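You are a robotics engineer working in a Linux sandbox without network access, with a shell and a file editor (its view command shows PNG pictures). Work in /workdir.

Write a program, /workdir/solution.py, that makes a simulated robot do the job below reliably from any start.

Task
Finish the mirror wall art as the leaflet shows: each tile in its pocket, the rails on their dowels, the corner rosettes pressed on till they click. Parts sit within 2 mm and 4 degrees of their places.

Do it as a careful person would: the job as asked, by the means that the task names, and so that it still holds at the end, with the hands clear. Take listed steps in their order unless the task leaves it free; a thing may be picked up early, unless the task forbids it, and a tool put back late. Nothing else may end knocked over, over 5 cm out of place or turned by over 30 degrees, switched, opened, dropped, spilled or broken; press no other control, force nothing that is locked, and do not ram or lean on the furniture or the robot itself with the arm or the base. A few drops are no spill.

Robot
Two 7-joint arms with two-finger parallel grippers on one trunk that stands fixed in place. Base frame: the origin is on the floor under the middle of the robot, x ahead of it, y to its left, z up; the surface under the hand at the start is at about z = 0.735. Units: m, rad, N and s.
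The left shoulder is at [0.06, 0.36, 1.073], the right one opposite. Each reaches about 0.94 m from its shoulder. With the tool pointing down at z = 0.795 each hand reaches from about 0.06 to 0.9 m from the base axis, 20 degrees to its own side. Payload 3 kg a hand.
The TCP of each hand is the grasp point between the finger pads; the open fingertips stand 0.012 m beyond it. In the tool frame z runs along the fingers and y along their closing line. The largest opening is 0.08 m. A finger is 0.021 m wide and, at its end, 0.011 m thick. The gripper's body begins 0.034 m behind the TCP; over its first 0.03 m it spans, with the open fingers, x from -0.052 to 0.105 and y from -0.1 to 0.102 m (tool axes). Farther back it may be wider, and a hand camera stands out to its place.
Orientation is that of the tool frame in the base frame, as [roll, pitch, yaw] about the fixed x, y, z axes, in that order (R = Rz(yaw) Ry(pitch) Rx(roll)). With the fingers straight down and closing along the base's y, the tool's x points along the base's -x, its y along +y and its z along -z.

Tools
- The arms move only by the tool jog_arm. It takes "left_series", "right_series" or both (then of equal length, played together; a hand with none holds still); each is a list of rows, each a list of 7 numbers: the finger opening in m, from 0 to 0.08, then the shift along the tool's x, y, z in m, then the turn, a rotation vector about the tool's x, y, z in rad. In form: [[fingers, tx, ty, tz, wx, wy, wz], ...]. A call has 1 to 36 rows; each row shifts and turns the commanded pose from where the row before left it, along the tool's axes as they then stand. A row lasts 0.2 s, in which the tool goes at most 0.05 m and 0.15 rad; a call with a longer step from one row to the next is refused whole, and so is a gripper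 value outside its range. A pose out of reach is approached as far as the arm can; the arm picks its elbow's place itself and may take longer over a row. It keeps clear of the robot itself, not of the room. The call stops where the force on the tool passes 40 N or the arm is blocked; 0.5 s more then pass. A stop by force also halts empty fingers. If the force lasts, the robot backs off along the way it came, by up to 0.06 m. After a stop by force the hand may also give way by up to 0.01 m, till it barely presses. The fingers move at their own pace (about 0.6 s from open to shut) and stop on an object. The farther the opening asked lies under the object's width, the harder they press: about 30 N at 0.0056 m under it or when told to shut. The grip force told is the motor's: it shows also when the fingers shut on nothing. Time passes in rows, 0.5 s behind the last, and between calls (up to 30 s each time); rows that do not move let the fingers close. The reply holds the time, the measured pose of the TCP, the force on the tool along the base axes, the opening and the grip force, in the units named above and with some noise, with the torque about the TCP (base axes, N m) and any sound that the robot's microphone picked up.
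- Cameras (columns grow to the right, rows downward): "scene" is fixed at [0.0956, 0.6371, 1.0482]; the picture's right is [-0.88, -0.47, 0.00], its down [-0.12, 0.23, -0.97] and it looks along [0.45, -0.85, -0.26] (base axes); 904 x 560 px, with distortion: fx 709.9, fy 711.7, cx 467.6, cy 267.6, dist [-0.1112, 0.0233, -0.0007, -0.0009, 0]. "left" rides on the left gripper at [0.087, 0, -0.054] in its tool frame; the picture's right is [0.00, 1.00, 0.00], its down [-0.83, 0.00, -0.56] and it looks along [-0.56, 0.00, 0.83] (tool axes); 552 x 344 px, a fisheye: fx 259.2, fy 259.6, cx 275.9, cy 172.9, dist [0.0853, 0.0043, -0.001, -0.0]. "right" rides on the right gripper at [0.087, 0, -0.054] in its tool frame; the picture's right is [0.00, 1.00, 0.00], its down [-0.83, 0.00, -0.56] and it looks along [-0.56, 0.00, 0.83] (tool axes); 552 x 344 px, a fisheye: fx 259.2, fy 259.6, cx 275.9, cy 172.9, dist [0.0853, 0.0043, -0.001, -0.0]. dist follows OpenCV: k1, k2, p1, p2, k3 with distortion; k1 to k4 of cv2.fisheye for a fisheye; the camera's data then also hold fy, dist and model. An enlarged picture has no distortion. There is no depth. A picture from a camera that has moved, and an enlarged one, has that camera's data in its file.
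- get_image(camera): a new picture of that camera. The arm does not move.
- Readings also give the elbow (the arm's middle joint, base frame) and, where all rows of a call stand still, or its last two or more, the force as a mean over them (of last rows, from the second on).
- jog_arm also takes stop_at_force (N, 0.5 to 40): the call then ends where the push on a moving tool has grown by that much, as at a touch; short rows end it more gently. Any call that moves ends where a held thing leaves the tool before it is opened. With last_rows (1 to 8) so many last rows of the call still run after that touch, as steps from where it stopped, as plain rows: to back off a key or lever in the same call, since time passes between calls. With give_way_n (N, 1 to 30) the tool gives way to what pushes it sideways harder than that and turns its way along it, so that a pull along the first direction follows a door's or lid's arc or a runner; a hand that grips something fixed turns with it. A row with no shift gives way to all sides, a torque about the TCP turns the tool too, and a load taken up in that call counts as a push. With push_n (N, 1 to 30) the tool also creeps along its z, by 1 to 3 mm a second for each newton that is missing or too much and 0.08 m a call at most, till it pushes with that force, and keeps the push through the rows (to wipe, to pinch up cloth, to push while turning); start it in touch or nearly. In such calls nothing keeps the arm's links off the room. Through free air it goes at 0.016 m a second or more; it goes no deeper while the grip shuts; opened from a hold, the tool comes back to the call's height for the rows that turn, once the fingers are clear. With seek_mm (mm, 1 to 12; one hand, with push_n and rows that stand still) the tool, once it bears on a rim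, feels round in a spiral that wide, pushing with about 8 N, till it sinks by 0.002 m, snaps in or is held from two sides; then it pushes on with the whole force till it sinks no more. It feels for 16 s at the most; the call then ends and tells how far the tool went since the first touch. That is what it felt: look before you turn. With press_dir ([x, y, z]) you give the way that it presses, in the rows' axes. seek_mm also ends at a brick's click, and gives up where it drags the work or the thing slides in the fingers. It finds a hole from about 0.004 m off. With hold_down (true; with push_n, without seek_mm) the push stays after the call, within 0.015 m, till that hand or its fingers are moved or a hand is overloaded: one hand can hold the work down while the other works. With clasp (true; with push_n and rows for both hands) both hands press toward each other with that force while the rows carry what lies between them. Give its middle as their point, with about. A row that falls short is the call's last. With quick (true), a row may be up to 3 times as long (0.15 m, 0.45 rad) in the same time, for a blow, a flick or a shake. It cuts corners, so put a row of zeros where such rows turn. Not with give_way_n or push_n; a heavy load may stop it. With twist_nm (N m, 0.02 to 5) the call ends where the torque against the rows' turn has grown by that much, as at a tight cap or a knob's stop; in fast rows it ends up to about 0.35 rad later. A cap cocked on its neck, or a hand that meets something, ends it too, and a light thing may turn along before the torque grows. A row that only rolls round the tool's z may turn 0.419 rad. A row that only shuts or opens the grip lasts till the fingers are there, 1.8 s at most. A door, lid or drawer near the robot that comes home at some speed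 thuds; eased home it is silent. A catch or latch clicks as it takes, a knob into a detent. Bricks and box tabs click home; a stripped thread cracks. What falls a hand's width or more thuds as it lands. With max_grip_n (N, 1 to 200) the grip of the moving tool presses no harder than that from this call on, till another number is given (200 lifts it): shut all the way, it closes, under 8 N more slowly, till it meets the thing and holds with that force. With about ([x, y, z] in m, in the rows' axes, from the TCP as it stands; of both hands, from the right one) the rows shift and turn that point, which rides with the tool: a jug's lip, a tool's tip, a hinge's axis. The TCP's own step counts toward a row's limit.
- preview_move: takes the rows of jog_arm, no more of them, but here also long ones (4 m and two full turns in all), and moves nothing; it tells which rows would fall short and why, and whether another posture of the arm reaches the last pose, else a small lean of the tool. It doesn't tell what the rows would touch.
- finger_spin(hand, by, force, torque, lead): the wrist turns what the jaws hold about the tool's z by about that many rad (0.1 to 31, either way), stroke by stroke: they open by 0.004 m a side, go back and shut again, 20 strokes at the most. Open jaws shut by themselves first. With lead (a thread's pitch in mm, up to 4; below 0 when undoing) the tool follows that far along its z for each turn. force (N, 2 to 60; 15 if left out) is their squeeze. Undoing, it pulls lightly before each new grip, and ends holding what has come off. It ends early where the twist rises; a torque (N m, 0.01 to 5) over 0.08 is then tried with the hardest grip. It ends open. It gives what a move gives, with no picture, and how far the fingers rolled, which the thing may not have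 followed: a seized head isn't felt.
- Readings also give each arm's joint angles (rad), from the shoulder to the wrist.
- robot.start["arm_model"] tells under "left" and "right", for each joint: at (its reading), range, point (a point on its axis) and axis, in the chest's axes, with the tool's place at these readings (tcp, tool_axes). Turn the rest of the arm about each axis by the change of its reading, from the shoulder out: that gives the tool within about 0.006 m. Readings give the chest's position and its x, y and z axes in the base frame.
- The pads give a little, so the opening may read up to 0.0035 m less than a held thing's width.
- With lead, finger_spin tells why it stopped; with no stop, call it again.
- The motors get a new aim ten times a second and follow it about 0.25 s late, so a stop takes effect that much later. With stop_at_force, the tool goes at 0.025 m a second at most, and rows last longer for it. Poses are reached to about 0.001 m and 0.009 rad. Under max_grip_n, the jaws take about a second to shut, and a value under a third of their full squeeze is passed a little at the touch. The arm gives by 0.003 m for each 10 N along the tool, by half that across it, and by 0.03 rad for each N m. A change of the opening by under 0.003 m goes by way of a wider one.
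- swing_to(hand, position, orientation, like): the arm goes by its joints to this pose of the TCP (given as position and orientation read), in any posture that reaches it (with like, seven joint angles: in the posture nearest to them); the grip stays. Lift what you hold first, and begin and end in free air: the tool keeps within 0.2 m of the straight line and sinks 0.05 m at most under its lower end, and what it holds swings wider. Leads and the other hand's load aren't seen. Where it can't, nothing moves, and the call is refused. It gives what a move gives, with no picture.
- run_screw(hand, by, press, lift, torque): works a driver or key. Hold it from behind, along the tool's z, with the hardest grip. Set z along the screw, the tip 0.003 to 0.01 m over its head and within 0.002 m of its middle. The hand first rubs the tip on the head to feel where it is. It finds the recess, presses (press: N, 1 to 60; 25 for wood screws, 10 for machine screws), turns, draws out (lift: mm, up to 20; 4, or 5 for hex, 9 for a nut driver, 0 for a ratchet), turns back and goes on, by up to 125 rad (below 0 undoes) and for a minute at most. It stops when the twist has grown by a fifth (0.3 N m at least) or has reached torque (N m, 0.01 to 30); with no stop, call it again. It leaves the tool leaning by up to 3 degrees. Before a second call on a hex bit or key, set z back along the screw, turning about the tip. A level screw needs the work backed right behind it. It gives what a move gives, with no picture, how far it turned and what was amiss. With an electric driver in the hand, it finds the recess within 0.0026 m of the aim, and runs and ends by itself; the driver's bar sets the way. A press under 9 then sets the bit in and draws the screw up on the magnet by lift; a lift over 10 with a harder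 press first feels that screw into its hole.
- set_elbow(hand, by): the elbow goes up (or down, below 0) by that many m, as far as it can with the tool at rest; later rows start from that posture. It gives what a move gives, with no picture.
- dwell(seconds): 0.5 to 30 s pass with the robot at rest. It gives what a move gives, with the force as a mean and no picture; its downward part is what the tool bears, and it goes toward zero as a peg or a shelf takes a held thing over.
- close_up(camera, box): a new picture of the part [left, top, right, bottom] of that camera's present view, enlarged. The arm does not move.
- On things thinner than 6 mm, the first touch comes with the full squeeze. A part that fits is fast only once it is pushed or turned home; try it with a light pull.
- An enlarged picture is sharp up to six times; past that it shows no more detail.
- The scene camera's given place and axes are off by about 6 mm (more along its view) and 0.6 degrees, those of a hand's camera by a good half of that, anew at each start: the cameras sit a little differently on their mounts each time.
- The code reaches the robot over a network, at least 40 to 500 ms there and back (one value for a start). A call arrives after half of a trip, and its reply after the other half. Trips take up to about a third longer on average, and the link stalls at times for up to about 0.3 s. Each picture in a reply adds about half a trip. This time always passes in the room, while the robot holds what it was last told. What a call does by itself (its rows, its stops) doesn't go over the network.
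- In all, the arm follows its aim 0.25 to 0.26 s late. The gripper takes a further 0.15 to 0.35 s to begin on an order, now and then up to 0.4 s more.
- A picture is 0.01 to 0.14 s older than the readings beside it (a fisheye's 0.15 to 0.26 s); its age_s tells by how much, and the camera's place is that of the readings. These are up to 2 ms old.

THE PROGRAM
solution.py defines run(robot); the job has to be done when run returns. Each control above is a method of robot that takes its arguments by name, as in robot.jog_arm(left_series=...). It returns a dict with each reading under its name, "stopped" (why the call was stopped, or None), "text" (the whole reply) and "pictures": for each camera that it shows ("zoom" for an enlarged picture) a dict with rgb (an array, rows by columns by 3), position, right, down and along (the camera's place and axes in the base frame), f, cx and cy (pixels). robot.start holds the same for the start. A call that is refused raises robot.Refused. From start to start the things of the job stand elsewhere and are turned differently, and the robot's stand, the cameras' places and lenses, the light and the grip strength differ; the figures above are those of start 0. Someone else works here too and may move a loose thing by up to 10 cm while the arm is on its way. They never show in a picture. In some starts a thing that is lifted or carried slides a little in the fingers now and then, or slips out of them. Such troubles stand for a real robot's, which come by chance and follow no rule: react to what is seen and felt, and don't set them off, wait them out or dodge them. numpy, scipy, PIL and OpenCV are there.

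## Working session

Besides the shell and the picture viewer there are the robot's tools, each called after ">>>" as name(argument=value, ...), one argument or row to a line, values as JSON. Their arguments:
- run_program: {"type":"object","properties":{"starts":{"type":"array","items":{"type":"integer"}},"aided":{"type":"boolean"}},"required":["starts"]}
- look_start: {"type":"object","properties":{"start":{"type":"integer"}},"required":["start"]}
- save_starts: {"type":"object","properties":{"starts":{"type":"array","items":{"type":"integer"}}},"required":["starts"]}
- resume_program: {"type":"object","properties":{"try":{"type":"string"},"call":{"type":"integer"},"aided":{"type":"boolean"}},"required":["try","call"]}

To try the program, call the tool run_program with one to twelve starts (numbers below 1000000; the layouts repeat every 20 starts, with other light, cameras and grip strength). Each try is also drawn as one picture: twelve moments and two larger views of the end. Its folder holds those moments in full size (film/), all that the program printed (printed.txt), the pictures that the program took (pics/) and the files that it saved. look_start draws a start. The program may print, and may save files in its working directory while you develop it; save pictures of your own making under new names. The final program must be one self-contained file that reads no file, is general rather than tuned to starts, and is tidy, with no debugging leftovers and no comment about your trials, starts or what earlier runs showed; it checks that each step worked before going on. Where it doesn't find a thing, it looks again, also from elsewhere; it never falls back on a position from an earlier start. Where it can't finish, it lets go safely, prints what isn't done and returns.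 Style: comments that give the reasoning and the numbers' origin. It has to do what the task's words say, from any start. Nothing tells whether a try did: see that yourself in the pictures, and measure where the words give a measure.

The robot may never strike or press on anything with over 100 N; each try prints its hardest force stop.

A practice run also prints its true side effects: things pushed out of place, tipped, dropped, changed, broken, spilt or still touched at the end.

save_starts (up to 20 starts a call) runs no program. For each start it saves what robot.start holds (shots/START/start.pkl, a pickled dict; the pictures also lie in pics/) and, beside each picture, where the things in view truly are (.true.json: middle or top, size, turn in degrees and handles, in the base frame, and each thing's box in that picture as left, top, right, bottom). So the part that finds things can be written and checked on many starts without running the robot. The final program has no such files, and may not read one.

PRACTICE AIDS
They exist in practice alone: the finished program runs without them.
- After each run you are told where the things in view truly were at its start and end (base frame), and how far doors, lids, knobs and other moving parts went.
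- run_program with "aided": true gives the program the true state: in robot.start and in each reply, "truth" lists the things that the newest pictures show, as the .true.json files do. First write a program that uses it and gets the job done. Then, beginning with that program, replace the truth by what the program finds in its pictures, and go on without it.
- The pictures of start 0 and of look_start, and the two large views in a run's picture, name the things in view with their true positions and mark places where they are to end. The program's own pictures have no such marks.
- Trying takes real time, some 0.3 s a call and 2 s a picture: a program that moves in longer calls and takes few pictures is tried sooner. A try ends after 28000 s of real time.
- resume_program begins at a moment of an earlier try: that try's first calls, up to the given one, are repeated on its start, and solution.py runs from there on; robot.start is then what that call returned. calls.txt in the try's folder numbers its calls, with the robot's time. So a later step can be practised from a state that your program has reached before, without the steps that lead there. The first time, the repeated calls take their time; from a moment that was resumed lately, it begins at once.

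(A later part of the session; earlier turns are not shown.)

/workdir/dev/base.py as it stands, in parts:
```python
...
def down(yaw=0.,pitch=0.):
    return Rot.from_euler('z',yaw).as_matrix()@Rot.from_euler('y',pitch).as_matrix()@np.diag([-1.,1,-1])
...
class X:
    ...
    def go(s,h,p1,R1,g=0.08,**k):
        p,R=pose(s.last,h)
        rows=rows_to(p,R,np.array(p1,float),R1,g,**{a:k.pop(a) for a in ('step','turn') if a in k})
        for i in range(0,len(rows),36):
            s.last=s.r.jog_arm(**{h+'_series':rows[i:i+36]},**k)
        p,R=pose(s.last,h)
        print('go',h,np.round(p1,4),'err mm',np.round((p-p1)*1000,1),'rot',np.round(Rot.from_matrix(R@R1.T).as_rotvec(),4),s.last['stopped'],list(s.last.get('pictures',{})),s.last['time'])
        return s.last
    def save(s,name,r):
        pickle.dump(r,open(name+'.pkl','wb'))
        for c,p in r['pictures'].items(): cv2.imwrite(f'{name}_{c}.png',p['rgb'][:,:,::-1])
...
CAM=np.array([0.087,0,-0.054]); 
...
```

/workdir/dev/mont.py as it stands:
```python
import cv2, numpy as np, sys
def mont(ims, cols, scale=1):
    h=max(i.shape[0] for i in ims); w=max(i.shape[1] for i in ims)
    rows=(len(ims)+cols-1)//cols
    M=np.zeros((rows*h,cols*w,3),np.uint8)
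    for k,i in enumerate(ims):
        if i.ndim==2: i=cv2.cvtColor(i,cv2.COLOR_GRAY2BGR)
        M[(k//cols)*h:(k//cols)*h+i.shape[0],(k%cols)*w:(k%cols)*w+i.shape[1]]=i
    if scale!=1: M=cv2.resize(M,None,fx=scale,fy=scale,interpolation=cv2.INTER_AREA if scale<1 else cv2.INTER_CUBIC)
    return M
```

>>> run_program(
  starts=[0,1,3,8],
  aided=true,
)

```text
start 0: the program ran to its end; ended at 42 s after 33 calls; force stops 0; side effects: none; picture: runs/006_start0/film.png
truly, at the start (base frame, m): painted art panel middle [0.496, -0.216, 0.745], turned 87.0 degrees; gold mirror tile middle [0.769, 0.035, 0.742], turned 25.0 degrees; black mirror tile middle [0.544, 0.107, 0.742], turned 154.0 degrees; silver mirror tile middle [0.538, 0.032, 0.742], turned -12.0 degrees; silver mirror tile middle [0.641, 0.139, 0.742], turned 71.0 degrees; gold mirror tile middle [0.364, 0.021, 0.742], turned -7.0 degrees; silver mirror tile middle [0.429, 0.11, 0.742], turned 172.0 degrees; black mirror tile middle [0.606, -0.013, 0.742], turned -86.0 degrees; black mirror tile middle [0.345, -0.056, 0.742], turned 98.0 degrees; silver mirror tile middle [0.461, 0.212, 0.742], turned 128.0 degrees; gold mirror tile middle [0.445, 0.019, 0.742], turned 39.0 degrees; long frame rail middle [0.479, -0.412, 0.746], turned -178.0 degrees; long frame rail middle [0.506, -0.463, 0.746], turned 0.0 degrees; short frame rail middle [0.489, -0.528, 0.746], turned 5.0 degrees; short frame rail middle [0.444, -0.598, 0.746], turned -163.0 degrees; corner rosette middle [0.68, -0.032, 0.754], turned -91.0 degrees
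truly, at the end (base frame, m): painted art panel middle [0.496, -0.216, 0.745], turned 87.0 degrees; gold mirror tile middle [0.769, 0.035, 0.742], turned 25.0 degrees; black mirror tile middle [0.544, 0.107, 0.742], turned 154.0 degrees; silver mirror tile middle [0.538, 0.032, 0.742], turned -12.0 degrees; silver mirror tile middle [0.641, 0.139, 0.742], turned 71.0 degrees; gold mirror tile middle [0.364, 0.021, 0.742], turned -7.0 degrees; silver mirror tile middle [0.429, 0.11, 0.742], turned 172.0 degrees; black mirror tile middle [0.606, -0.013, 0.742], turned -86.0 degrees; black mirror tile middle [0.345, -0.056, 0.742], turned 98.0 degrees; silver mirror tile middle [0.461, 0.212, 0.742], turned 128.0 degrees; gold mirror tile middle [0.445, 0.019, 0.742], turned 39.0 degrees; long frame rail middle [0.479, -0.412, 0.746], turned -178.0 degrees; long frame rail middle [0.506, -0.463, 0.746], turned 0.0 degrees; short frame rail middle [0.489, -0.528, 0.746], turned 5.0 degrees; short frame rail middle [0.444, -0.598, 0.746], turned -163.0 degrees; corner rosette middle [0.68, -0.032, 0.754], turned -91.0 degrees
go left [0.4061 0.0591 1.08  ] err mm [-1.1 -0.8 -0.4] rot [-0.    -0.002 -0.   ] None [] 0.9
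go right [ 0.4024 -0.3893  1.08  ] err mm [-1.7  0.5  0.6] rot [-0.    -0.002 -0.   ] None [] 2.0
go left [0.6012 0.14   1.0976] err mm [-0.9  2.8  1.5] rot [0.0016 0.003  0.0054] None [] 3.7
s0 383.4 275.6 334.7
go left [0.4105 0.16   1.0909] err mm [ 1.1 -0.6  0.8] rot [-0.0032 -0.001  -0.0039] None [] 7.2
s1 383.4 275.6 334.7
go left [0.3  0.42 1.08] err mm [ 0.4  0.4 -4. ] rot [-0.0046 -0.004   0.0036] None [] 10.9
go right [ 0.4105 -0.46    1.0909] err mm [-0.3 -1.  -1. ] rot [ 0.0032 -0.001   0.0019] None [] 12.5
s2 383.4 275.6 334.7
go right [ 0.6012 -0.44    1.0976] err mm [1.8 1.2 0.1] rot [-0.0056  0.003   0.0002] None [] 15.8
s3 383.4 275.6 334.7
go right [ 0.6012 -0.16    1.0976] err mm [1.6 0.3 2.5] rot [ 0.0006 -0.002  -0.0037] None [] 19.6
s4 383.4 275.6 334.7
go right [ 0.4105 -0.16    1.0909] err mm [-1.3 -0.3 -0.2] rot [-0.0049 -0.001   0.0011] None [] 22.9
s5 383.4 275.6 334.7
go right [ 0.5278 -0.216   0.9632] err mm [ 0.3  0.1 -1.3] rot [ 0.0014  0.     -0.0004] None [] 26.2
c0 566.3 278.3 278.3
go right [ 0.496  -0.2588  0.9211] err mm [-0.7 -0.3 -0.4] rot [ 0.002  -0.0004  0.0026] None [] 31.0
c1 485.3 277.9 277.9
go right [ 0.4723 -0.216   0.886 ] err mm [-0.2  0.   0.4] rot [-0.0036 -0.002   0.0019] None [] 35.7
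c2 402.2 276.7 276.6
go right [ 0.496  -0.2327  0.9257] err mm [ 0.4 -0.6  0.2] rot [ 0.004   0.0005 -0.0073] None [] 40.5
c3 485.3 277.9 277.9

start 1: the program ran to its end; ended at 45 s after 33 calls; force stops 0; side effects: none; picture: runs/006_start1/film.png
truly, at the start (base frame, m): painted art panel middle [0.415, -0.267, 0.745], turned -93.0 degrees; gold mirror tile middle [0.424, 0.177, 0.742], turned -62.0 degrees; black mirror tile middle [0.584, 0.0, 0.742], turned -149.0 degrees; silver mirror tile middle [0.719, 0.025, 0.742], turned 3.0 degrees; silver mirror tile middle [0.347, 0.128, 0.742], turned 58.0 degrees; gold mirror tile middle [0.442, -0.042, 0.742], turned 76.0 degrees; silver mirror tile middle [0.448, 0.098, 0.742], turned -109.0 degrees; black mirror tile middle [0.599, -0.108, 0.742], turned 162.0 degrees; black mirror tile middle [0.612, 0.095, 0.742], turned 164.0 degrees; silver mirror tile middle [0.375, 0.043, 0.742], turned -31.0 degrees; gold mirror tile middle [0.334, -0.058, 0.742], turned -149.0 degrees; long frame rail middle [0.524, -0.459, 0.746], turned 177.0 degrees; long frame rail middle [0.401, -0.521, 0.746], turned 178.0 degrees; short frame rail middle [0.388, -0.579, 0.746], turned 8.0 degrees; short frame rail middle [0.466, -0.654, 0.746], turned -161.0 degrees; corner rosette middle [0.511, -0.038, 0.754], turned 111.0 degrees
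truly, at the end (base frame, m): painted art panel middle [0.415, -0.267, 0.745], turned -93.0 degrees; gold mirror tile middle [0.424, 0.177, 0.742], turned -62.0 degrees; black mirror tile middle [0.584, 0.0, 0.742], turned -149.0 degrees; silver mirror tile middle [0.719, 0.025, 0.742], turned 3.0 degrees; silver mirror tile middle [0.347, 0.128, 0.742], turned 58.0 degrees; gold mirror tile middle [0.442, -0.042, 0.742], turned 76.0 degrees; silver mirror tile middle [0.448, 0.098, 0.742], turned -109.0 degrees; black mirror tile middle [0.599, -0.108, 0.742], turned 162.0 degrees; black mirror tile middle [0.612, 0.095, 0.742], turned 164.0 degrees; silver mirror tile middle [0.375, 0.043, 0.742], turned -31.0 degrees; gold mirror tile middle [0.334, -0.058, 0.742], turned -149.0 degrees; long frame rail middle [0.524, -0.459, 0.746], turned 177.0 degrees; long frame rail middle [0.401, -0.521, 0.746], turned 178.0 degrees; short frame rail middle [0.388, -0.579, 0.746], turned 8.0 degrees; short frame rail middle [0.466, -0.654, 0.746], turned -161.0 degrees; corner rosette middle [0.511, -0.038, 0.754], turned 111.0 degrees
go left [ 0.6258 -0.0064  1.08  ] err mm [-1.  -0.7 -1.4] rot [0. 0. 0.] None [] 1.1
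go right [ 0.5184 -0.4439  1.08  ] err mm [ 0.2  0.3 -0.3] rot [0. 0. 0.] None [] 2.1
go left [0.6012 0.14   1.0976] err mm [0.6 0.  1.1] rot [0.0006 0.001  0.0015] None [] 3.6
s0 383.4 275.6 334.7
go left [0.4105 0.16   1.0909] err mm [0.6 1.2 0.7] rot [ 0.0032 -0.006  -0.0013] None [] 7.0
s1 383.4 275.6 334.7
go left [0.3  0.42 1.08] err mm [ 0.4 -0.9  0.4] rot [-0.0066  0.     -0.0004] None [] 10.9
go right [ 0.4105 -0.46    1.0909] err mm [-0.4  0.1  0.4] rot [-0.0014 -0.004   0.0024] None [] 12.5
s2 383.4 275.6 334.7
go right [ 0.6012 -0.44    1.0976] err mm [-0.8 -0.8 -0.6] rot [0.0004 0.     0.0016] None [] 16.6
s3 383.4 275.6 334.7
go right [ 0.6012 -0.16    1.0976] err mm [ 1.3 -0.2  0.7] rot [-0.0036  0.001   0.0008] None [] 20.5
s4 383.4 275.6 334.7
go right [ 0.4105 -0.16    1.0909] err mm [ 1.3 -0.1 -1.3] rot [ 0.0014  0.001  -0.0064] None [] 24.8
s5 383.4 275.6 334.7
go right [ 0.4468 -0.267   0.9632] err mm [-0.8  1.   1. ] rot [ 0.0031  0.007  -0.0015] None [] 28.0
c0 566.3 278.3 278.3
go right [ 0.415  -0.3098  0.9211] err mm [ 0.3 -0.7  0.1] rot [-0.005  -0.0036  0.008 ] None [] 33.1
c1 485.3 277.9 277.9
go right [ 0.3913 -0.267   0.886 ] err mm [ 0.5  0.2 -0.1] rot [ 0.0016 -0.001  -0.0008] None [] 38.0
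c2 402.2 276.7 276.6
go right [ 0.415  -0.2837  0.9257] err mm [-0.3 -0.3 -0.2] rot [-0.     -0.0004 -0.0048] None [] 42.9
c3 485.3 277.9 277.9

start 3: the program ran to its end; ended at 49 s after 33 calls; force stops 0; side effects: none; picture: runs/006_start3/film.png
truly, at the start (base frame, m): painted art panel middle [0.528, -0.231, 0.745], turned 86.0 degrees; gold mirror tile middle [0.533, 0.242, 0.742], turned -162.0 degrees; black mirror tile middle [0.619, 0.003, 0.742], turned 15.0 degrees; silver mirror tile middle [0.831, 0.017, 0.742], turned 41.0 degrees; silver mirror tile middle [0.428, 0.094, 0.742], turned -88.0 degrees; gold mirror tile middle [0.448, -0.015, 0.742], turned 34.0 degrees; silver mirror tile middle [0.404, 0.223, 0.742], turned 113.0 degrees; black mirror tile middle [0.492, 0.162, 0.742], turned 2.0 degrees; black mirror tile middle [0.518, 0.073, 0.742], turned 4.0 degrees; silver mirror tile middle [0.707, 0.068, 0.742], turned 29.0 degrees; gold mirror tile middle [0.732, -0.094, 0.742], turned -89.0 degrees; long frame rail middle [0.526, -0.422, 0.746], turned -2.0 degrees; long frame rail middle [0.518, -0.469, 0.746], turned -4.0 degrees; short frame rail middle [0.474, -0.538, 0.746], turned -2.0 degrees; short frame rail middle [0.486, -0.597, 0.746], turned -7.0 degrees; corner rosette middle [0.588, 0.081, 0.754], turned -92.0 degrees
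truly, at the end (base frame, m): painted art panel middle [0.528, -0.231, 0.745], turned 86.0 degrees; gold mirror tile middle [0.533, 0.242, 0.742], turned -162.0 degrees; black mirror tile middle [0.619, 0.003, 0.742], turned 15.0 degrees; silver mirror tile middle [0.831, 0.017, 0.742], turned 41.0 degrees; silver mirror tile middle [0.428, 0.094, 0.742], turned -88.0 degrees; gold mirror tile middle [0.448, -0.015, 0.742], turned 34.0 degrees; silver mirror tile middle [0.404, 0.223, 0.742], turned 113.0 degrees; black mirror tile middle [0.492, 0.162, 0.742], turned 2.0 degrees; black mirror tile middle [0.518, 0.073, 0.742], turned 4.0 degrees; silver mirror tile middle [0.707, 0.068, 0.742], turned 29.0 degrees; gold mirror tile middle [0.732, -0.094, 0.742], turned -89.0 degrees; long frame rail middle [0.526, -0.422, 0.746], turned -2.0 degrees; long frame rail middle [0.518, -0.469, 0.746], turned -4.0 degrees; short frame rail middle [0.474, -0.538, 0.746], turned -2.0 degrees; short frame rail middle [0.486, -0.597, 0.746], turned -7.0 degrees; corner rosette middle [0.588, 0.081, 0.754], turned -92.0 degrees
go left [0.6844 0.039  1.08  ] err mm [ 0.  -1.4 -0.7] rot [0. 0. 0.] None [] 1.4
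go right [ 0.4769 -0.4449  1.08  ] err mm [-0.5 -0.1  0.3] rot [0. 0. 0.] None [] 2.4
go left [0.6012 0.14   1.0976] err mm [ 0.6 -0.5 -0.1] rot [ 0.0056 -0.002  -0.0011] None [] 4.7
s0 383.4 275.6 334.7
go left [0.4105 0.16   1.0909] err mm [-0.7  0.5  0.5] rot [0.0005 0.004  0.0013] None [] 9.3
s1 383.4 275.6 334.7
go left [0.3  0.42 1.08] err mm [-1.   0.9 -0.8] rot [-0.0086 -0.004   0.0036] None [] 13.5
go right [ 0.4105 -0.46    1.0909] err mm [-0.2 -0.2 -0.1] rot [ 0.0023 -0.002   0.0024] None [] 15.3
s2 383.4 275.6 334.7
go right [ 0.6012 -0.44    1.0976] err mm [ 0.5  0.1 -1.2] rot [-0.0036  0.005  -0.0042] None [] 19.2
s3 383.4 275.6 334.7
go right [ 0.6012 -0.16    1.0976] err mm [-0.6  0.2  0.6] rot [-0.0036 -0.002   0.0009] None [] 23.4
s4 383.4 275.6 334.7
go right [ 0.4105 -0.16    1.0909] err mm [ 0.2 -0.8  0.4] rot [ 0.0005  0.001  -0.0007] None [] 27.4
s5 383.4 275.6 334.7
go right [ 0.5598 -0.231   0.9632] err mm [-1.1  0.3  0.4] rot [0.0014 0.003  0.0008] None [] 31.2
c0 566.3 278.3 278.3
go right [ 0.528  -0.2738  0.9211] err mm [-0.3  0.8 -0.4] rot [ 0.004   0.0004 -0.0014] None [] 36.4
c1 485.3 277.9 277.9
go right [ 0.5043 -0.231   0.886 ] err mm [-0.3 -0.2  0.5] rot [-0.0016  0.001  -0.0014] None [] 41.6
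c2 402.2 276.7 276.6
go right [ 0.528  -0.2477  0.9257] err mm [ 0.5 -0.3  0.4] rot [ 0.004   0.0004 -0.0044] None [] 47.0
c3 485.3 277.9 277.9

start 8: the program ran to its end; ended at 49 s after 33 calls; force stops 0; side effects: none; picture: runs/006_start8/film.png
truly, at the start (base frame, m): painted art panel middle [0.555, -0.289, 0.745], turned -88.0 degrees; gold mirror tile middle [0.697, 0.117, 0.742], turned -25.0 degrees; black mirror tile middle [0.664, -0.046, 0.742], turned 164.0 degrees; silver mirror tile middle [0.858, 0.022, 0.742], turned -170.0 degrees; silver mirror tile middle [0.741, 0.005, 0.742], turned -115.0 degrees; gold mirror tile middle [0.55, 0.002, 0.742], turned 86.0 degrees; silver mirror tile middle [0.603, 0.069, 0.742], turned 174.0 degrees; black mirror tile middle [0.464, 0.091, 0.742], turned -104.0 degrees; black mirror tile middle [0.527, 0.178, 0.742], turned -146.0 degrees; silver mirror tile middle [0.562, -0.076, 0.742], turned -179.0 degrees; gold mirror tile middle [0.532, 0.089, 0.742], turned 122.0 degrees; long frame rail middle [0.626, -0.475, 0.746], turned -1.0 degrees; long frame rail middle [0.632, -0.53, 0.746], turned -3.0 degrees; short frame rail middle [0.635, -0.58, 0.746], turned 6.0 degrees; short frame rail middle [0.605, -0.63, 0.746], turned 2.0 degrees; corner rosette middle [0.715, -0.238, 0.754], turned 88.0 degrees
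truly, at the end (base frame, m): painted art panel middle [0.555, -0.289, 0.745], turned -88.0 degrees; gold mirror tile middle [0.697, 0.117, 0.742], turned -25.0 degrees; black mirror tile middle [0.664, -0.046, 0.742], turned 164.0 degrees; silver mirror tile middle [0.858, 0.022, 0.742], turned -170.0 degrees; silver mirror tile middle [0.741, 0.005, 0.742], turned -115.0 degrees; gold mirror tile middle [0.55, 0.002, 0.742], turned 86.0 degrees; silver mirror tile middle [0.603, 0.069, 0.742], turned 174.0 degrees; black mirror tile middle [0.464, 0.091, 0.742], turned -104.0 degrees; black mirror tile middle [0.527, 0.178, 0.742], turned -146.0 degrees; silver mirror tile middle [0.562, -0.076, 0.742], turned -179.0 degrees; gold mirror tile middle [0.532, 0.089, 0.742], turned 122.0 degrees; long frame rail middle [0.626, -0.475, 0.746], turned -1.0 degrees; long frame rail middle [0.632, -0.53, 0.746], turned -3.0 degrees; short frame rail middle [0.635, -0.58, 0.746], turned 6.0 degrees; short frame rail middle [0.605, -0.63, 0.746], turned 2.0 degrees; corner rosette middle [0.715, -0.238, 0.754], turned 88.0 degrees
go left [0.5712 0.0226 1.08  ] err mm [-1.   0.5  0. ] rot [0. 0. 0.] None [] 0.9
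go right [ 0.5474 -0.4307  1.08  ] err mm [ 1.2 -0.1 -1. ] rot [ 0.    -0.002 -0.   ] None [] 2.2
go left [0.6012 0.14   1.0976] err mm [-1.7 -0.3 -2.9] rot [-0.0066 -0.002   0.0022] None [] 3.7
s0 383.4 275.6 334.7
go left [0.4105 0.16   1.0909] err mm [1.1 1.8 3.1] rot [ 0.0014  0.001  -0.0014] None [] 7.6
s1 383.4 275.6 334.7
go left [0.3  0.42 1.08] err mm [ 1.8 -0.3  2.9] rot [ 0.0036 -0.004  -0.0056] None [] 12.7
go right [ 0.4105 -0.46    1.0909] err mm [-1.4 -0.9  1. ] rot [-0.0004 -0.004  -0.0034] None [] 14.4
s2 383.4 275.6 334.7
go right [ 0.6012 -0.44    1.0976] err mm [-1.9  4.1 -1.1] rot [0.0036 0.001  0.0032] None [] 18.3
s3 383.4 275.6 334.7
go right [ 0.6012 -0.16    1.0976] err mm [ 4.4 -0.8  0. ] rot [-0.0056 -0.001  -0.005 ] None [] 22.6
s4 383.4 275.6 334.7
go right [ 0.4105 -0.16    1.0909] err mm [-1.2  2.7  0.1] rot [-0.0014 -0.001   0.0004] None [] 26.5
s5 383.4 275.6 334.7
go right [ 0.5868 -0.289   0.9632] err mm [-2.4 -6.8  0.2] rot [0.0014 0.001  0.0048] None [] 30.6
c0 566.3 278.3 278.3
go right [ 0.555  -0.3318  0.9211] err mm [2.1 3.4 2.3] rot [ 0.001   0.0036 -0.0008] None [] 35.9
c1 485.3 277.9 277.9
go right [ 0.5313 -0.289   0.886 ] err mm [-1.2  0.3  0.3] rot [-0.0004 -0.004  -0.0076] None [] 41.2
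c2 402.2 276.7 276.6
go right [ 0.555  -0.3057  0.9257] err mm [ 1.2 -1.3 -0.4] rot [-0.003   0.0077  0.0031] None [] 46.6
c3 485.3 277.9 277.9
```

```bash
cd /workdir; ls runs; df -h . | tail -1
```

```text
002_start1
003_start0
004_start0
005_start0
006_start0
006_start1
006_start3
006_start8
/dev/vda        252G  1.6G   80G   2% /
```

```bash
cd /workdir; cat > dev/sv.py <<'E'
import pickle,numpy as np,cv2,glob,sys,json
from mont import mont
def load(s):
    d=pickle.load(open(sorted(glob.glob(f'/workdir/runs/*_start{s}/survey.pkl'))[-1],'rb'))
    for z in d.values(): z['rgb']=cv2.imdecode(z['rgb'],1)
    return d
def truth(s):
    T={}
    for c in ('scene','left','right'):
        for t in json.load(open(f'/workdir/shots/{s%20}/pics/000_{c}.true.json'))['things']: T[(t['name'],tuple(t['centre']))]=t
    return list(T.values())
def ortho(z,Z=0.735,res=0.0015):
    X,Y=np.meshgrid(np.arange(1.1,0.1,-res),np.arange(0.5,-0.85,-res),indexing='ij')
    q=(np.stack([X,Y,np.full_like(X,Z)],-1)-z['position'])@np.c_[z['right'],z['down'],z['along']]
    u=(z['cx']-.5+z['f']*q[...,0]/q[...,2]).astype(np.float32); v=(z['cy']-.5+z['f']*q[...,1]/q[...,2]).astype(np.float32)
    ok=(u>0)&(u<551)&(v>0)&(v<z['cy']+0.26*z['f'])&(q[...,2]>0)
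    return cv2.remap(z['rgb'],u,v,cv2.INTER_LINEAR),ok,np.hypot(X-z['position'][0],Y-z['position'][1])
def mosaic(d,res=0.0015):
    O=[ortho(z,res=res) for n,z in d.items() if n[0]=='s']; k=np.argmin([np.where(o[1],o[2],9) for o in O],0)
    M=np.take_along_axis(np.array([o[0]*o[1][...,None] for o in O]),k[None,...,None],0)[0][...,::-1].copy()
    for x in np.arange(.2,1.1,.2): cv2.line(M,(0,int((1.1-x)/res)),(12,int((1.1-x)/res)),(0,255,255),2)
    for y in np.arange(-.8,.5,.2): cv2.line(M,(int((.5-y)/res),0),(int((.5-y)/res),12),(0,255,255),2)
    return M
if __name__=='__main__':
    cv2.imwrite('/workdir/dev/t.png',mont([mosaic(load(int(s))) for s in sys.argv[1:]],2))
    d=load(int(sys.argv[-1])); cv2.imwrite('/workdir/dev/t2.png',mont([z['rgb'][::-1,::-1,::-1] for z in d.values()],5,0.7))
E
python3 dev/sv.py 0 1 3 8
```

```text
(no output)
```

View /workdir/dev/t.png

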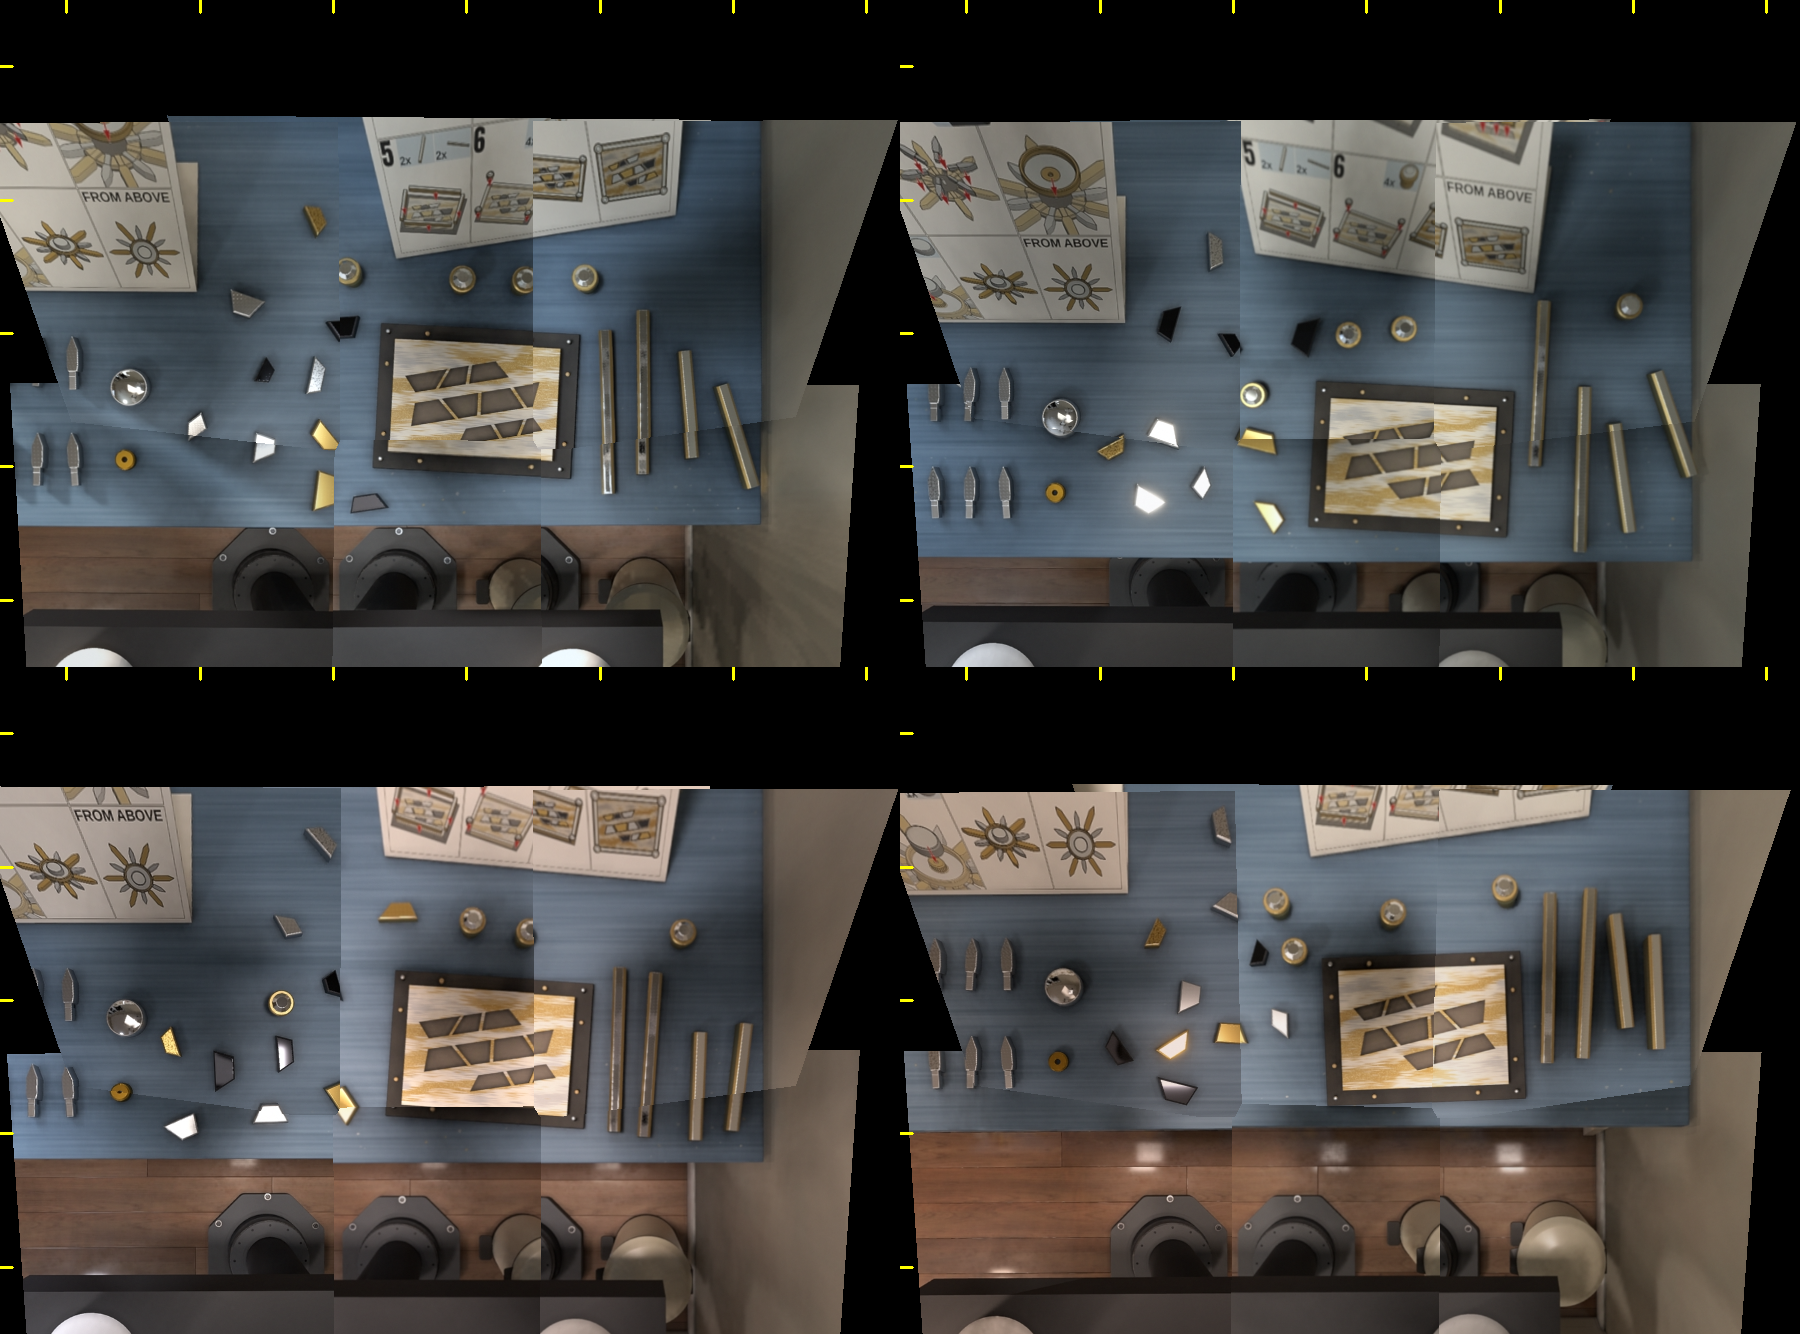

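View /workdir/dev/t2.png

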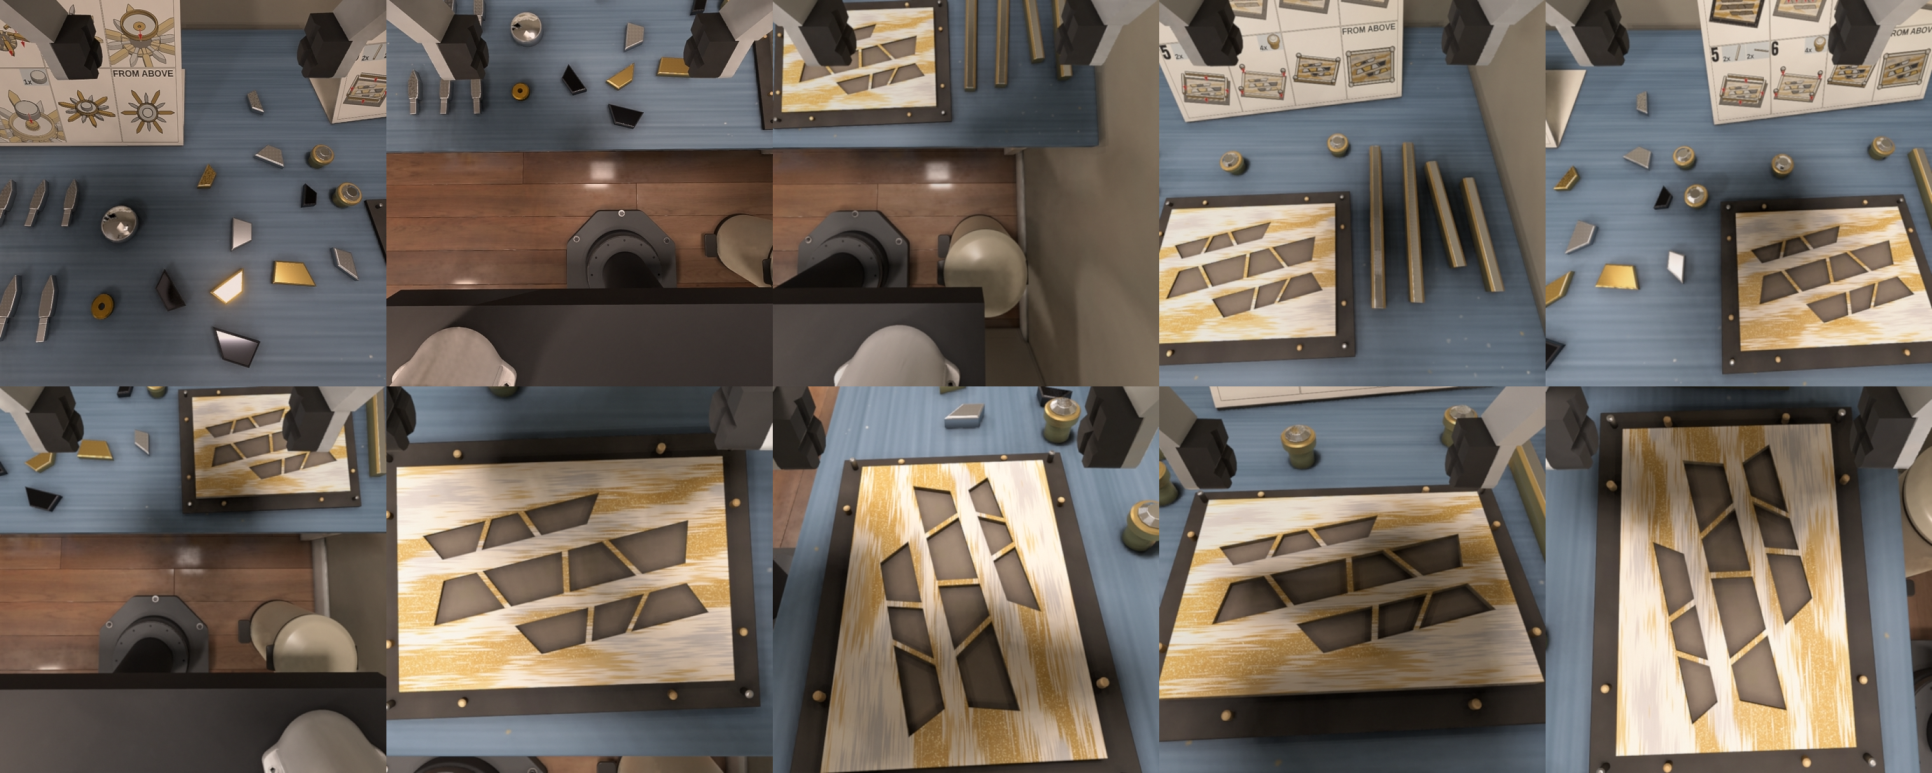

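```bash
cd /workdir
sed -i "s/        print('go'/        if 0: print('go'/" dev/base.py
cat dev/base.py > solution.py; cat >> solution.py <<'E'
def run(robot):
    x=X(robot)
    np.set_printoptions(suppress=True,linewidth=200,precision=4)
    x.go('left',[0.40,0.20,1.05],down())
    x.go('right',[0.42,-0.22,0.95],down())
    # left camera looks level toward -y at the right hand
    Rl=down(-np.pi/2,-0.97)
    x.go('left',np.array([0.42,0.20,1.02])-Rl@CAM,Rl,turn=0.1)
    for k,yaw in enumerate([0,1.5708,-1.5708]):
        x.go('right',[0.42,-0.22,0.95],down(yaw)); r0=x.last=robot.dwell(seconds=0.5)
        r=robot.close_up(camera='left',box=[176,40,376,240]); r['read']=r0; x.save(f'h{k}',r)
    x.go('right',[0.42,-0.22,1.0],down(0))
    R=down(np.pi/2,-np.pi/2+0.05)
    x.go('right',[0.42,-0.16,1.02],R,turn=0.1); r0=x.last=robot.dwell(seconds=0.5)
    r=robot.close_up(camera='left',box=[156,50,396,290]); r['read']=r0; x.save('h3',r)
    x.go('right',[0.42,-0.3,1.0],down(0),turn=0.1)
    for yaw in (0,-0.4,-0.8,-1.2,-1.4,-1.5708):
        x.go('right',[0.45,-0.50,0.86],down(yaw))
        r=x.go('right',[0.45,-0.635 if yaw<-1 else -0.59,0.86],down(yaw),step=0.004,stop_at_force=3)
        print(yaw,r['right_position'],r['stopped'],r['right_ft_force'],r['right_wrist_torque'],r['right_elbow'])
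        x.go('right',[0.45,-0.50,0.86],down(yaw))
E
```

```text
(no output)
```

>>> run_program(
  starts=[0],
)

```text
start 0: the program ran to its end; ended at 76 s after 35 calls; force stops 0; side effects: none; picture: runs/007_start0/film.png
truly, at the start (base frame, m): painted art panel middle [0.496, -0.216, 0.745], turned 87.0 degrees; gold mirror tile middle [0.769, 0.035, 0.742], turned 25.0 degrees; black mirror tile middle [0.544, 0.107, 0.742], turned 154.0 degrees; silver mirror tile middle [0.538, 0.032, 0.742], turned -12.0 degrees; silver mirror tile middle [0.641, 0.139, 0.742], turned 71.0 degrees; gold mirror tile middle [0.364, 0.021, 0.742], turned -7.0 degrees; silver mirror tile middle [0.429, 0.11, 0.742], turned 172.0 degrees; black mirror tile middle [0.606, -0.013, 0.742], turned -86.0 degrees; black mirror tile middle [0.345, -0.056, 0.742], turned 98.0 degrees; silver mirror tile middle [0.461, 0.212, 0.742], turned 128.0 degrees; gold mirror tile middle [0.445, 0.019, 0.742], turned 39.0 degrees; long frame rail middle [0.479, -0.412, 0.746], turned -178.0 degrees; long frame rail middle [0.506, -0.463, 0.746], turned 0.0 degrees; short frame rail middle [0.489, -0.528, 0.746], turned 5.0 degrees; short frame rail middle [0.444, -0.598, 0.746], turned -163.0 degrees; corner rosette middle [0.68, -0.032, 0.754], turned -91.0 degrees
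truly, at the end (base frame, m): painted art panel middle [0.496, -0.216, 0.745], turned 87.0 degrees; gold mirror tile middle [0.769, 0.035, 0.742], turned 25.0 degrees; black mirror tile middle [0.544, 0.107, 0.742], turned 154.0 degrees; silver mirror tile middle [0.538, 0.032, 0.742], turned -12.0 degrees; silver mirror tile middle [0.641, 0.139, 0.742], turned 71.0 degrees; gold mirror tile middle [0.364, 0.021, 0.742], turned -7.0 degrees; silver mirror tile middle [0.429, 0.11, 0.742], turned 172.0 degrees; black mirror tile middle [0.606, -0.013, 0.742], turned -86.0 degrees; black mirror tile middle [0.345, -0.056, 0.742], turned 98.0 degrees; silver mirror tile middle [0.461, 0.212, 0.742], turned 128.0 degrees; gold mirror tile middle [0.445, 0.019, 0.742], turned 39.0 degrees; long frame rail middle [0.479, -0.412, 0.746], turned -178.0 degrees; long frame rail middle [0.506, -0.463, 0.746], turned 0.0 degrees; short frame rail middle [0.489, -0.528, 0.746], turned 5.0 degrees; short frame rail middle [0.444, -0.598, 0.746], turned -163.0 degrees; corner rosette middle [0.68, -0.032, 0.754], turned -91.0 degrees
0 [0.4497, -0.543, 0.8602] stopped in row 13 (right hand): the force on the tool changed by as much as was asked; the commanded pose now lies on the row's line, as far along as the tool got [0.0, 0.8, -0.2] [-0.01, 0.0, 0.02] [0.1604, -0.4051, 1.3823]
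-0.4 [0.4502, -0.5457, 0.8583] stopped in row 14 (right hand): the force on the tool changed by as much as was asked; the commanded pose now lies on the row's line, as far along as the tool got [0.3, 0.0, 0.1] [-0.02, -0.01, 0.03] [0.1599, -0.404, 1.3792]
-0.8 [0.4506, -0.5581, 0.8605] stopped in row 17 (right hand): the force on the tool changed by as much as was asked; the commanded pose now lies on the row's line, as far along as the tool got [-0.1, -0.3, 0.2] [0.0, -0.02, 0.01] [0.1588, -0.4062, 1.3791]
-1.2 [0.4498, -0.5779, 0.8593] stopped in row 21 (right hand): the force on the tool changed by as much as was asked; the commanded pose now lies on the row's line, as far along as the tool got [0.1, 0.7, -0.5] [-0.01, -0.01, -0.01] [0.1693, -0.41, 1.3764]
-1.4 [0.4486, -0.5886, 0.8591] stopped in row 24 (right hand): the force on the tool changed by as much as was asked; the commanded pose now lies on the row's line, as far along as the tool got [-0.3, 1.7, 0.6] [-0.11, -0.05, -0.12] [0.1687, -0.4132, 1.3747]
-1.5708 [0.4476, -0.5946, 0.8585] stopped in row 25 (right hand): the force on the tool changed by as much as was asked; the commanded pose now lies on the row's line, as far along as the tool got [-0.9, 1.2, -0.8] [-0.12, -0.02, 0.04] [0.1676, -0.4135, 1.3733]
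```

```bash
cd /workdir/runs/007_start0; python3 -c "
import sys; sys.path.insert(0,'/workdir/dev')
from mont import *
import pickle
from scipy.spatial.transform import Rotation as Rot
ims=[]
for k in range(4):
    r=pickle.load(open(f'h{k}.pkl','rb')); z=r['pictures']['zoom']; p=np.array(r['read']['right_position']); R=Rot.from_euler('xyz',r['read']['right_orientation']).as_matrix()
    a=[(1,0,0),(0,1,0),(0,1,0),(0,1,0)][k]; b=[(0,0,1),(0,0,1),(0,0,1),(1,0,0)][k]
    if k in(1,2): a=(0,1,0)
    u,v=np.meshgrid(np.arange(-.14,.14,.0005),np.arange(-.25,.03,.0005) if k<3 else np.arange(-.14,.14,.0005))
    P=p+(u[...,None]*a+v[...,None]*np.array(b)+(np.array([0,0,-.05]) if k==3 else 0))@R.T
    q=(P-z['position'])@np.c_[z['right'],z['down'],z['along']]
    im=cv2.remap(z['rgb'][...,::-1],(z['cx']+z['f']*q[...,0]/q[...,2]).astype('f4'),(z['cy']+z['f']*q[...,1]/q[...,2]).astype('f4'),cv2.INTER_LINEAR)
    for t in range(0,560,40): im[::4,t]=(0,255,255) if t!=280 else (0,0,255); im[t+(20 if k<3 else 0),::4]=(0,255,255) if t!=(480 if k<3 else 280) else (0,0,255)
    ims.append(im)
cv2.imwrite('/workdir/dev/t.png',mont(ims,2))
"
```

```text
(no output)
```

View /workdir/dev/t.png

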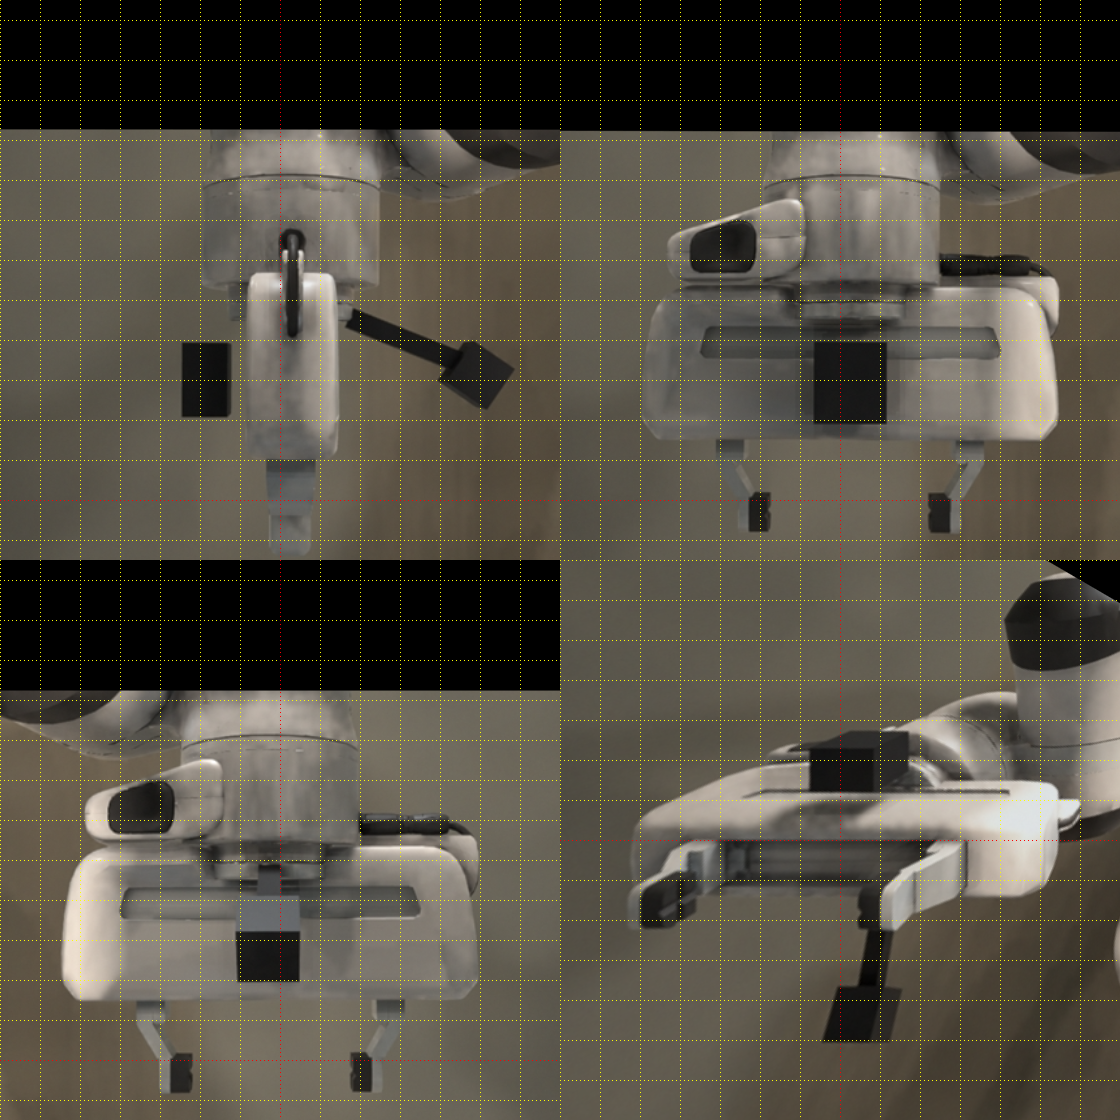

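```bash
cd /workdir
cat dev/base.py > solution.py; cat >> solution.py <<'E'
def run(robot):
    x=X(robot)
    np.set_printoptions(suppress=True,linewidth=200,precision=4)
    T=robot.start['truth']; T=T if isinstance(T,list) else T['things']
    rail=min([t for t in T if 'rail' in t['name']],key=lambda t:t['centre'][1])
    c=np.array(rail['centre']); a=np.radians((rail['yaw']+90)%180-90); d=np.array([np.cos(a),np.sin(a),0])
    s=0.05*np.sign(a) if abs(a)>0.2 else 0
    th=0.38
    R=down(-np.pi/2+a*0.5,th)
    edge=np.array([0.009,0,0.012])
    P=c+d*s; P[2]=0.757; P[1]-=0.003
    x.go('left',[0.35,0.3,1.05],down())
    x.go('right',[P[0],-0.5,0.9],R,g=0.0)
    x.go('right',P-R@edge+[0,0,0.02],R,g=0.0)
    r=x.go('right',P-R@edge+[0,0,-0.005],R,g=0.0,step=0.002,stop_at_force=2)
    print(r['right_position'],(np.array(r['right_position'])+R@edge),r['stopped'],r['right_ft_force'])
    x.save('a',robot.get_image(camera='right'))
    v=R.T@np.array([0,0.004,0])
    for i in range(3):
        r=x.last=robot.jog_arm(right_series=[[0,0,0,0,0,0,0]]*3+[[0,*v,0,0,0]]*7,push_n=4,press_dir=list(R.T@[0,0,-1]))
        print(r['right_position'],r['stopped'],r['right_ft_force'])
        q=robot.get_image(camera='right'); x.save(f'b{i}',q)
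        T=q['truth']; T=T if isinstance(T,list) else T['things']; print([(t['centre'],t['yaw'],t['tilt']) for t in T if 'short' in t['name']])
        if i==0: print(r['text'][:300])
    x.go('right',np.array(r['right_position'])+[0,0,0.05],R,g=0.0)
E
```

```text
(no output)
```

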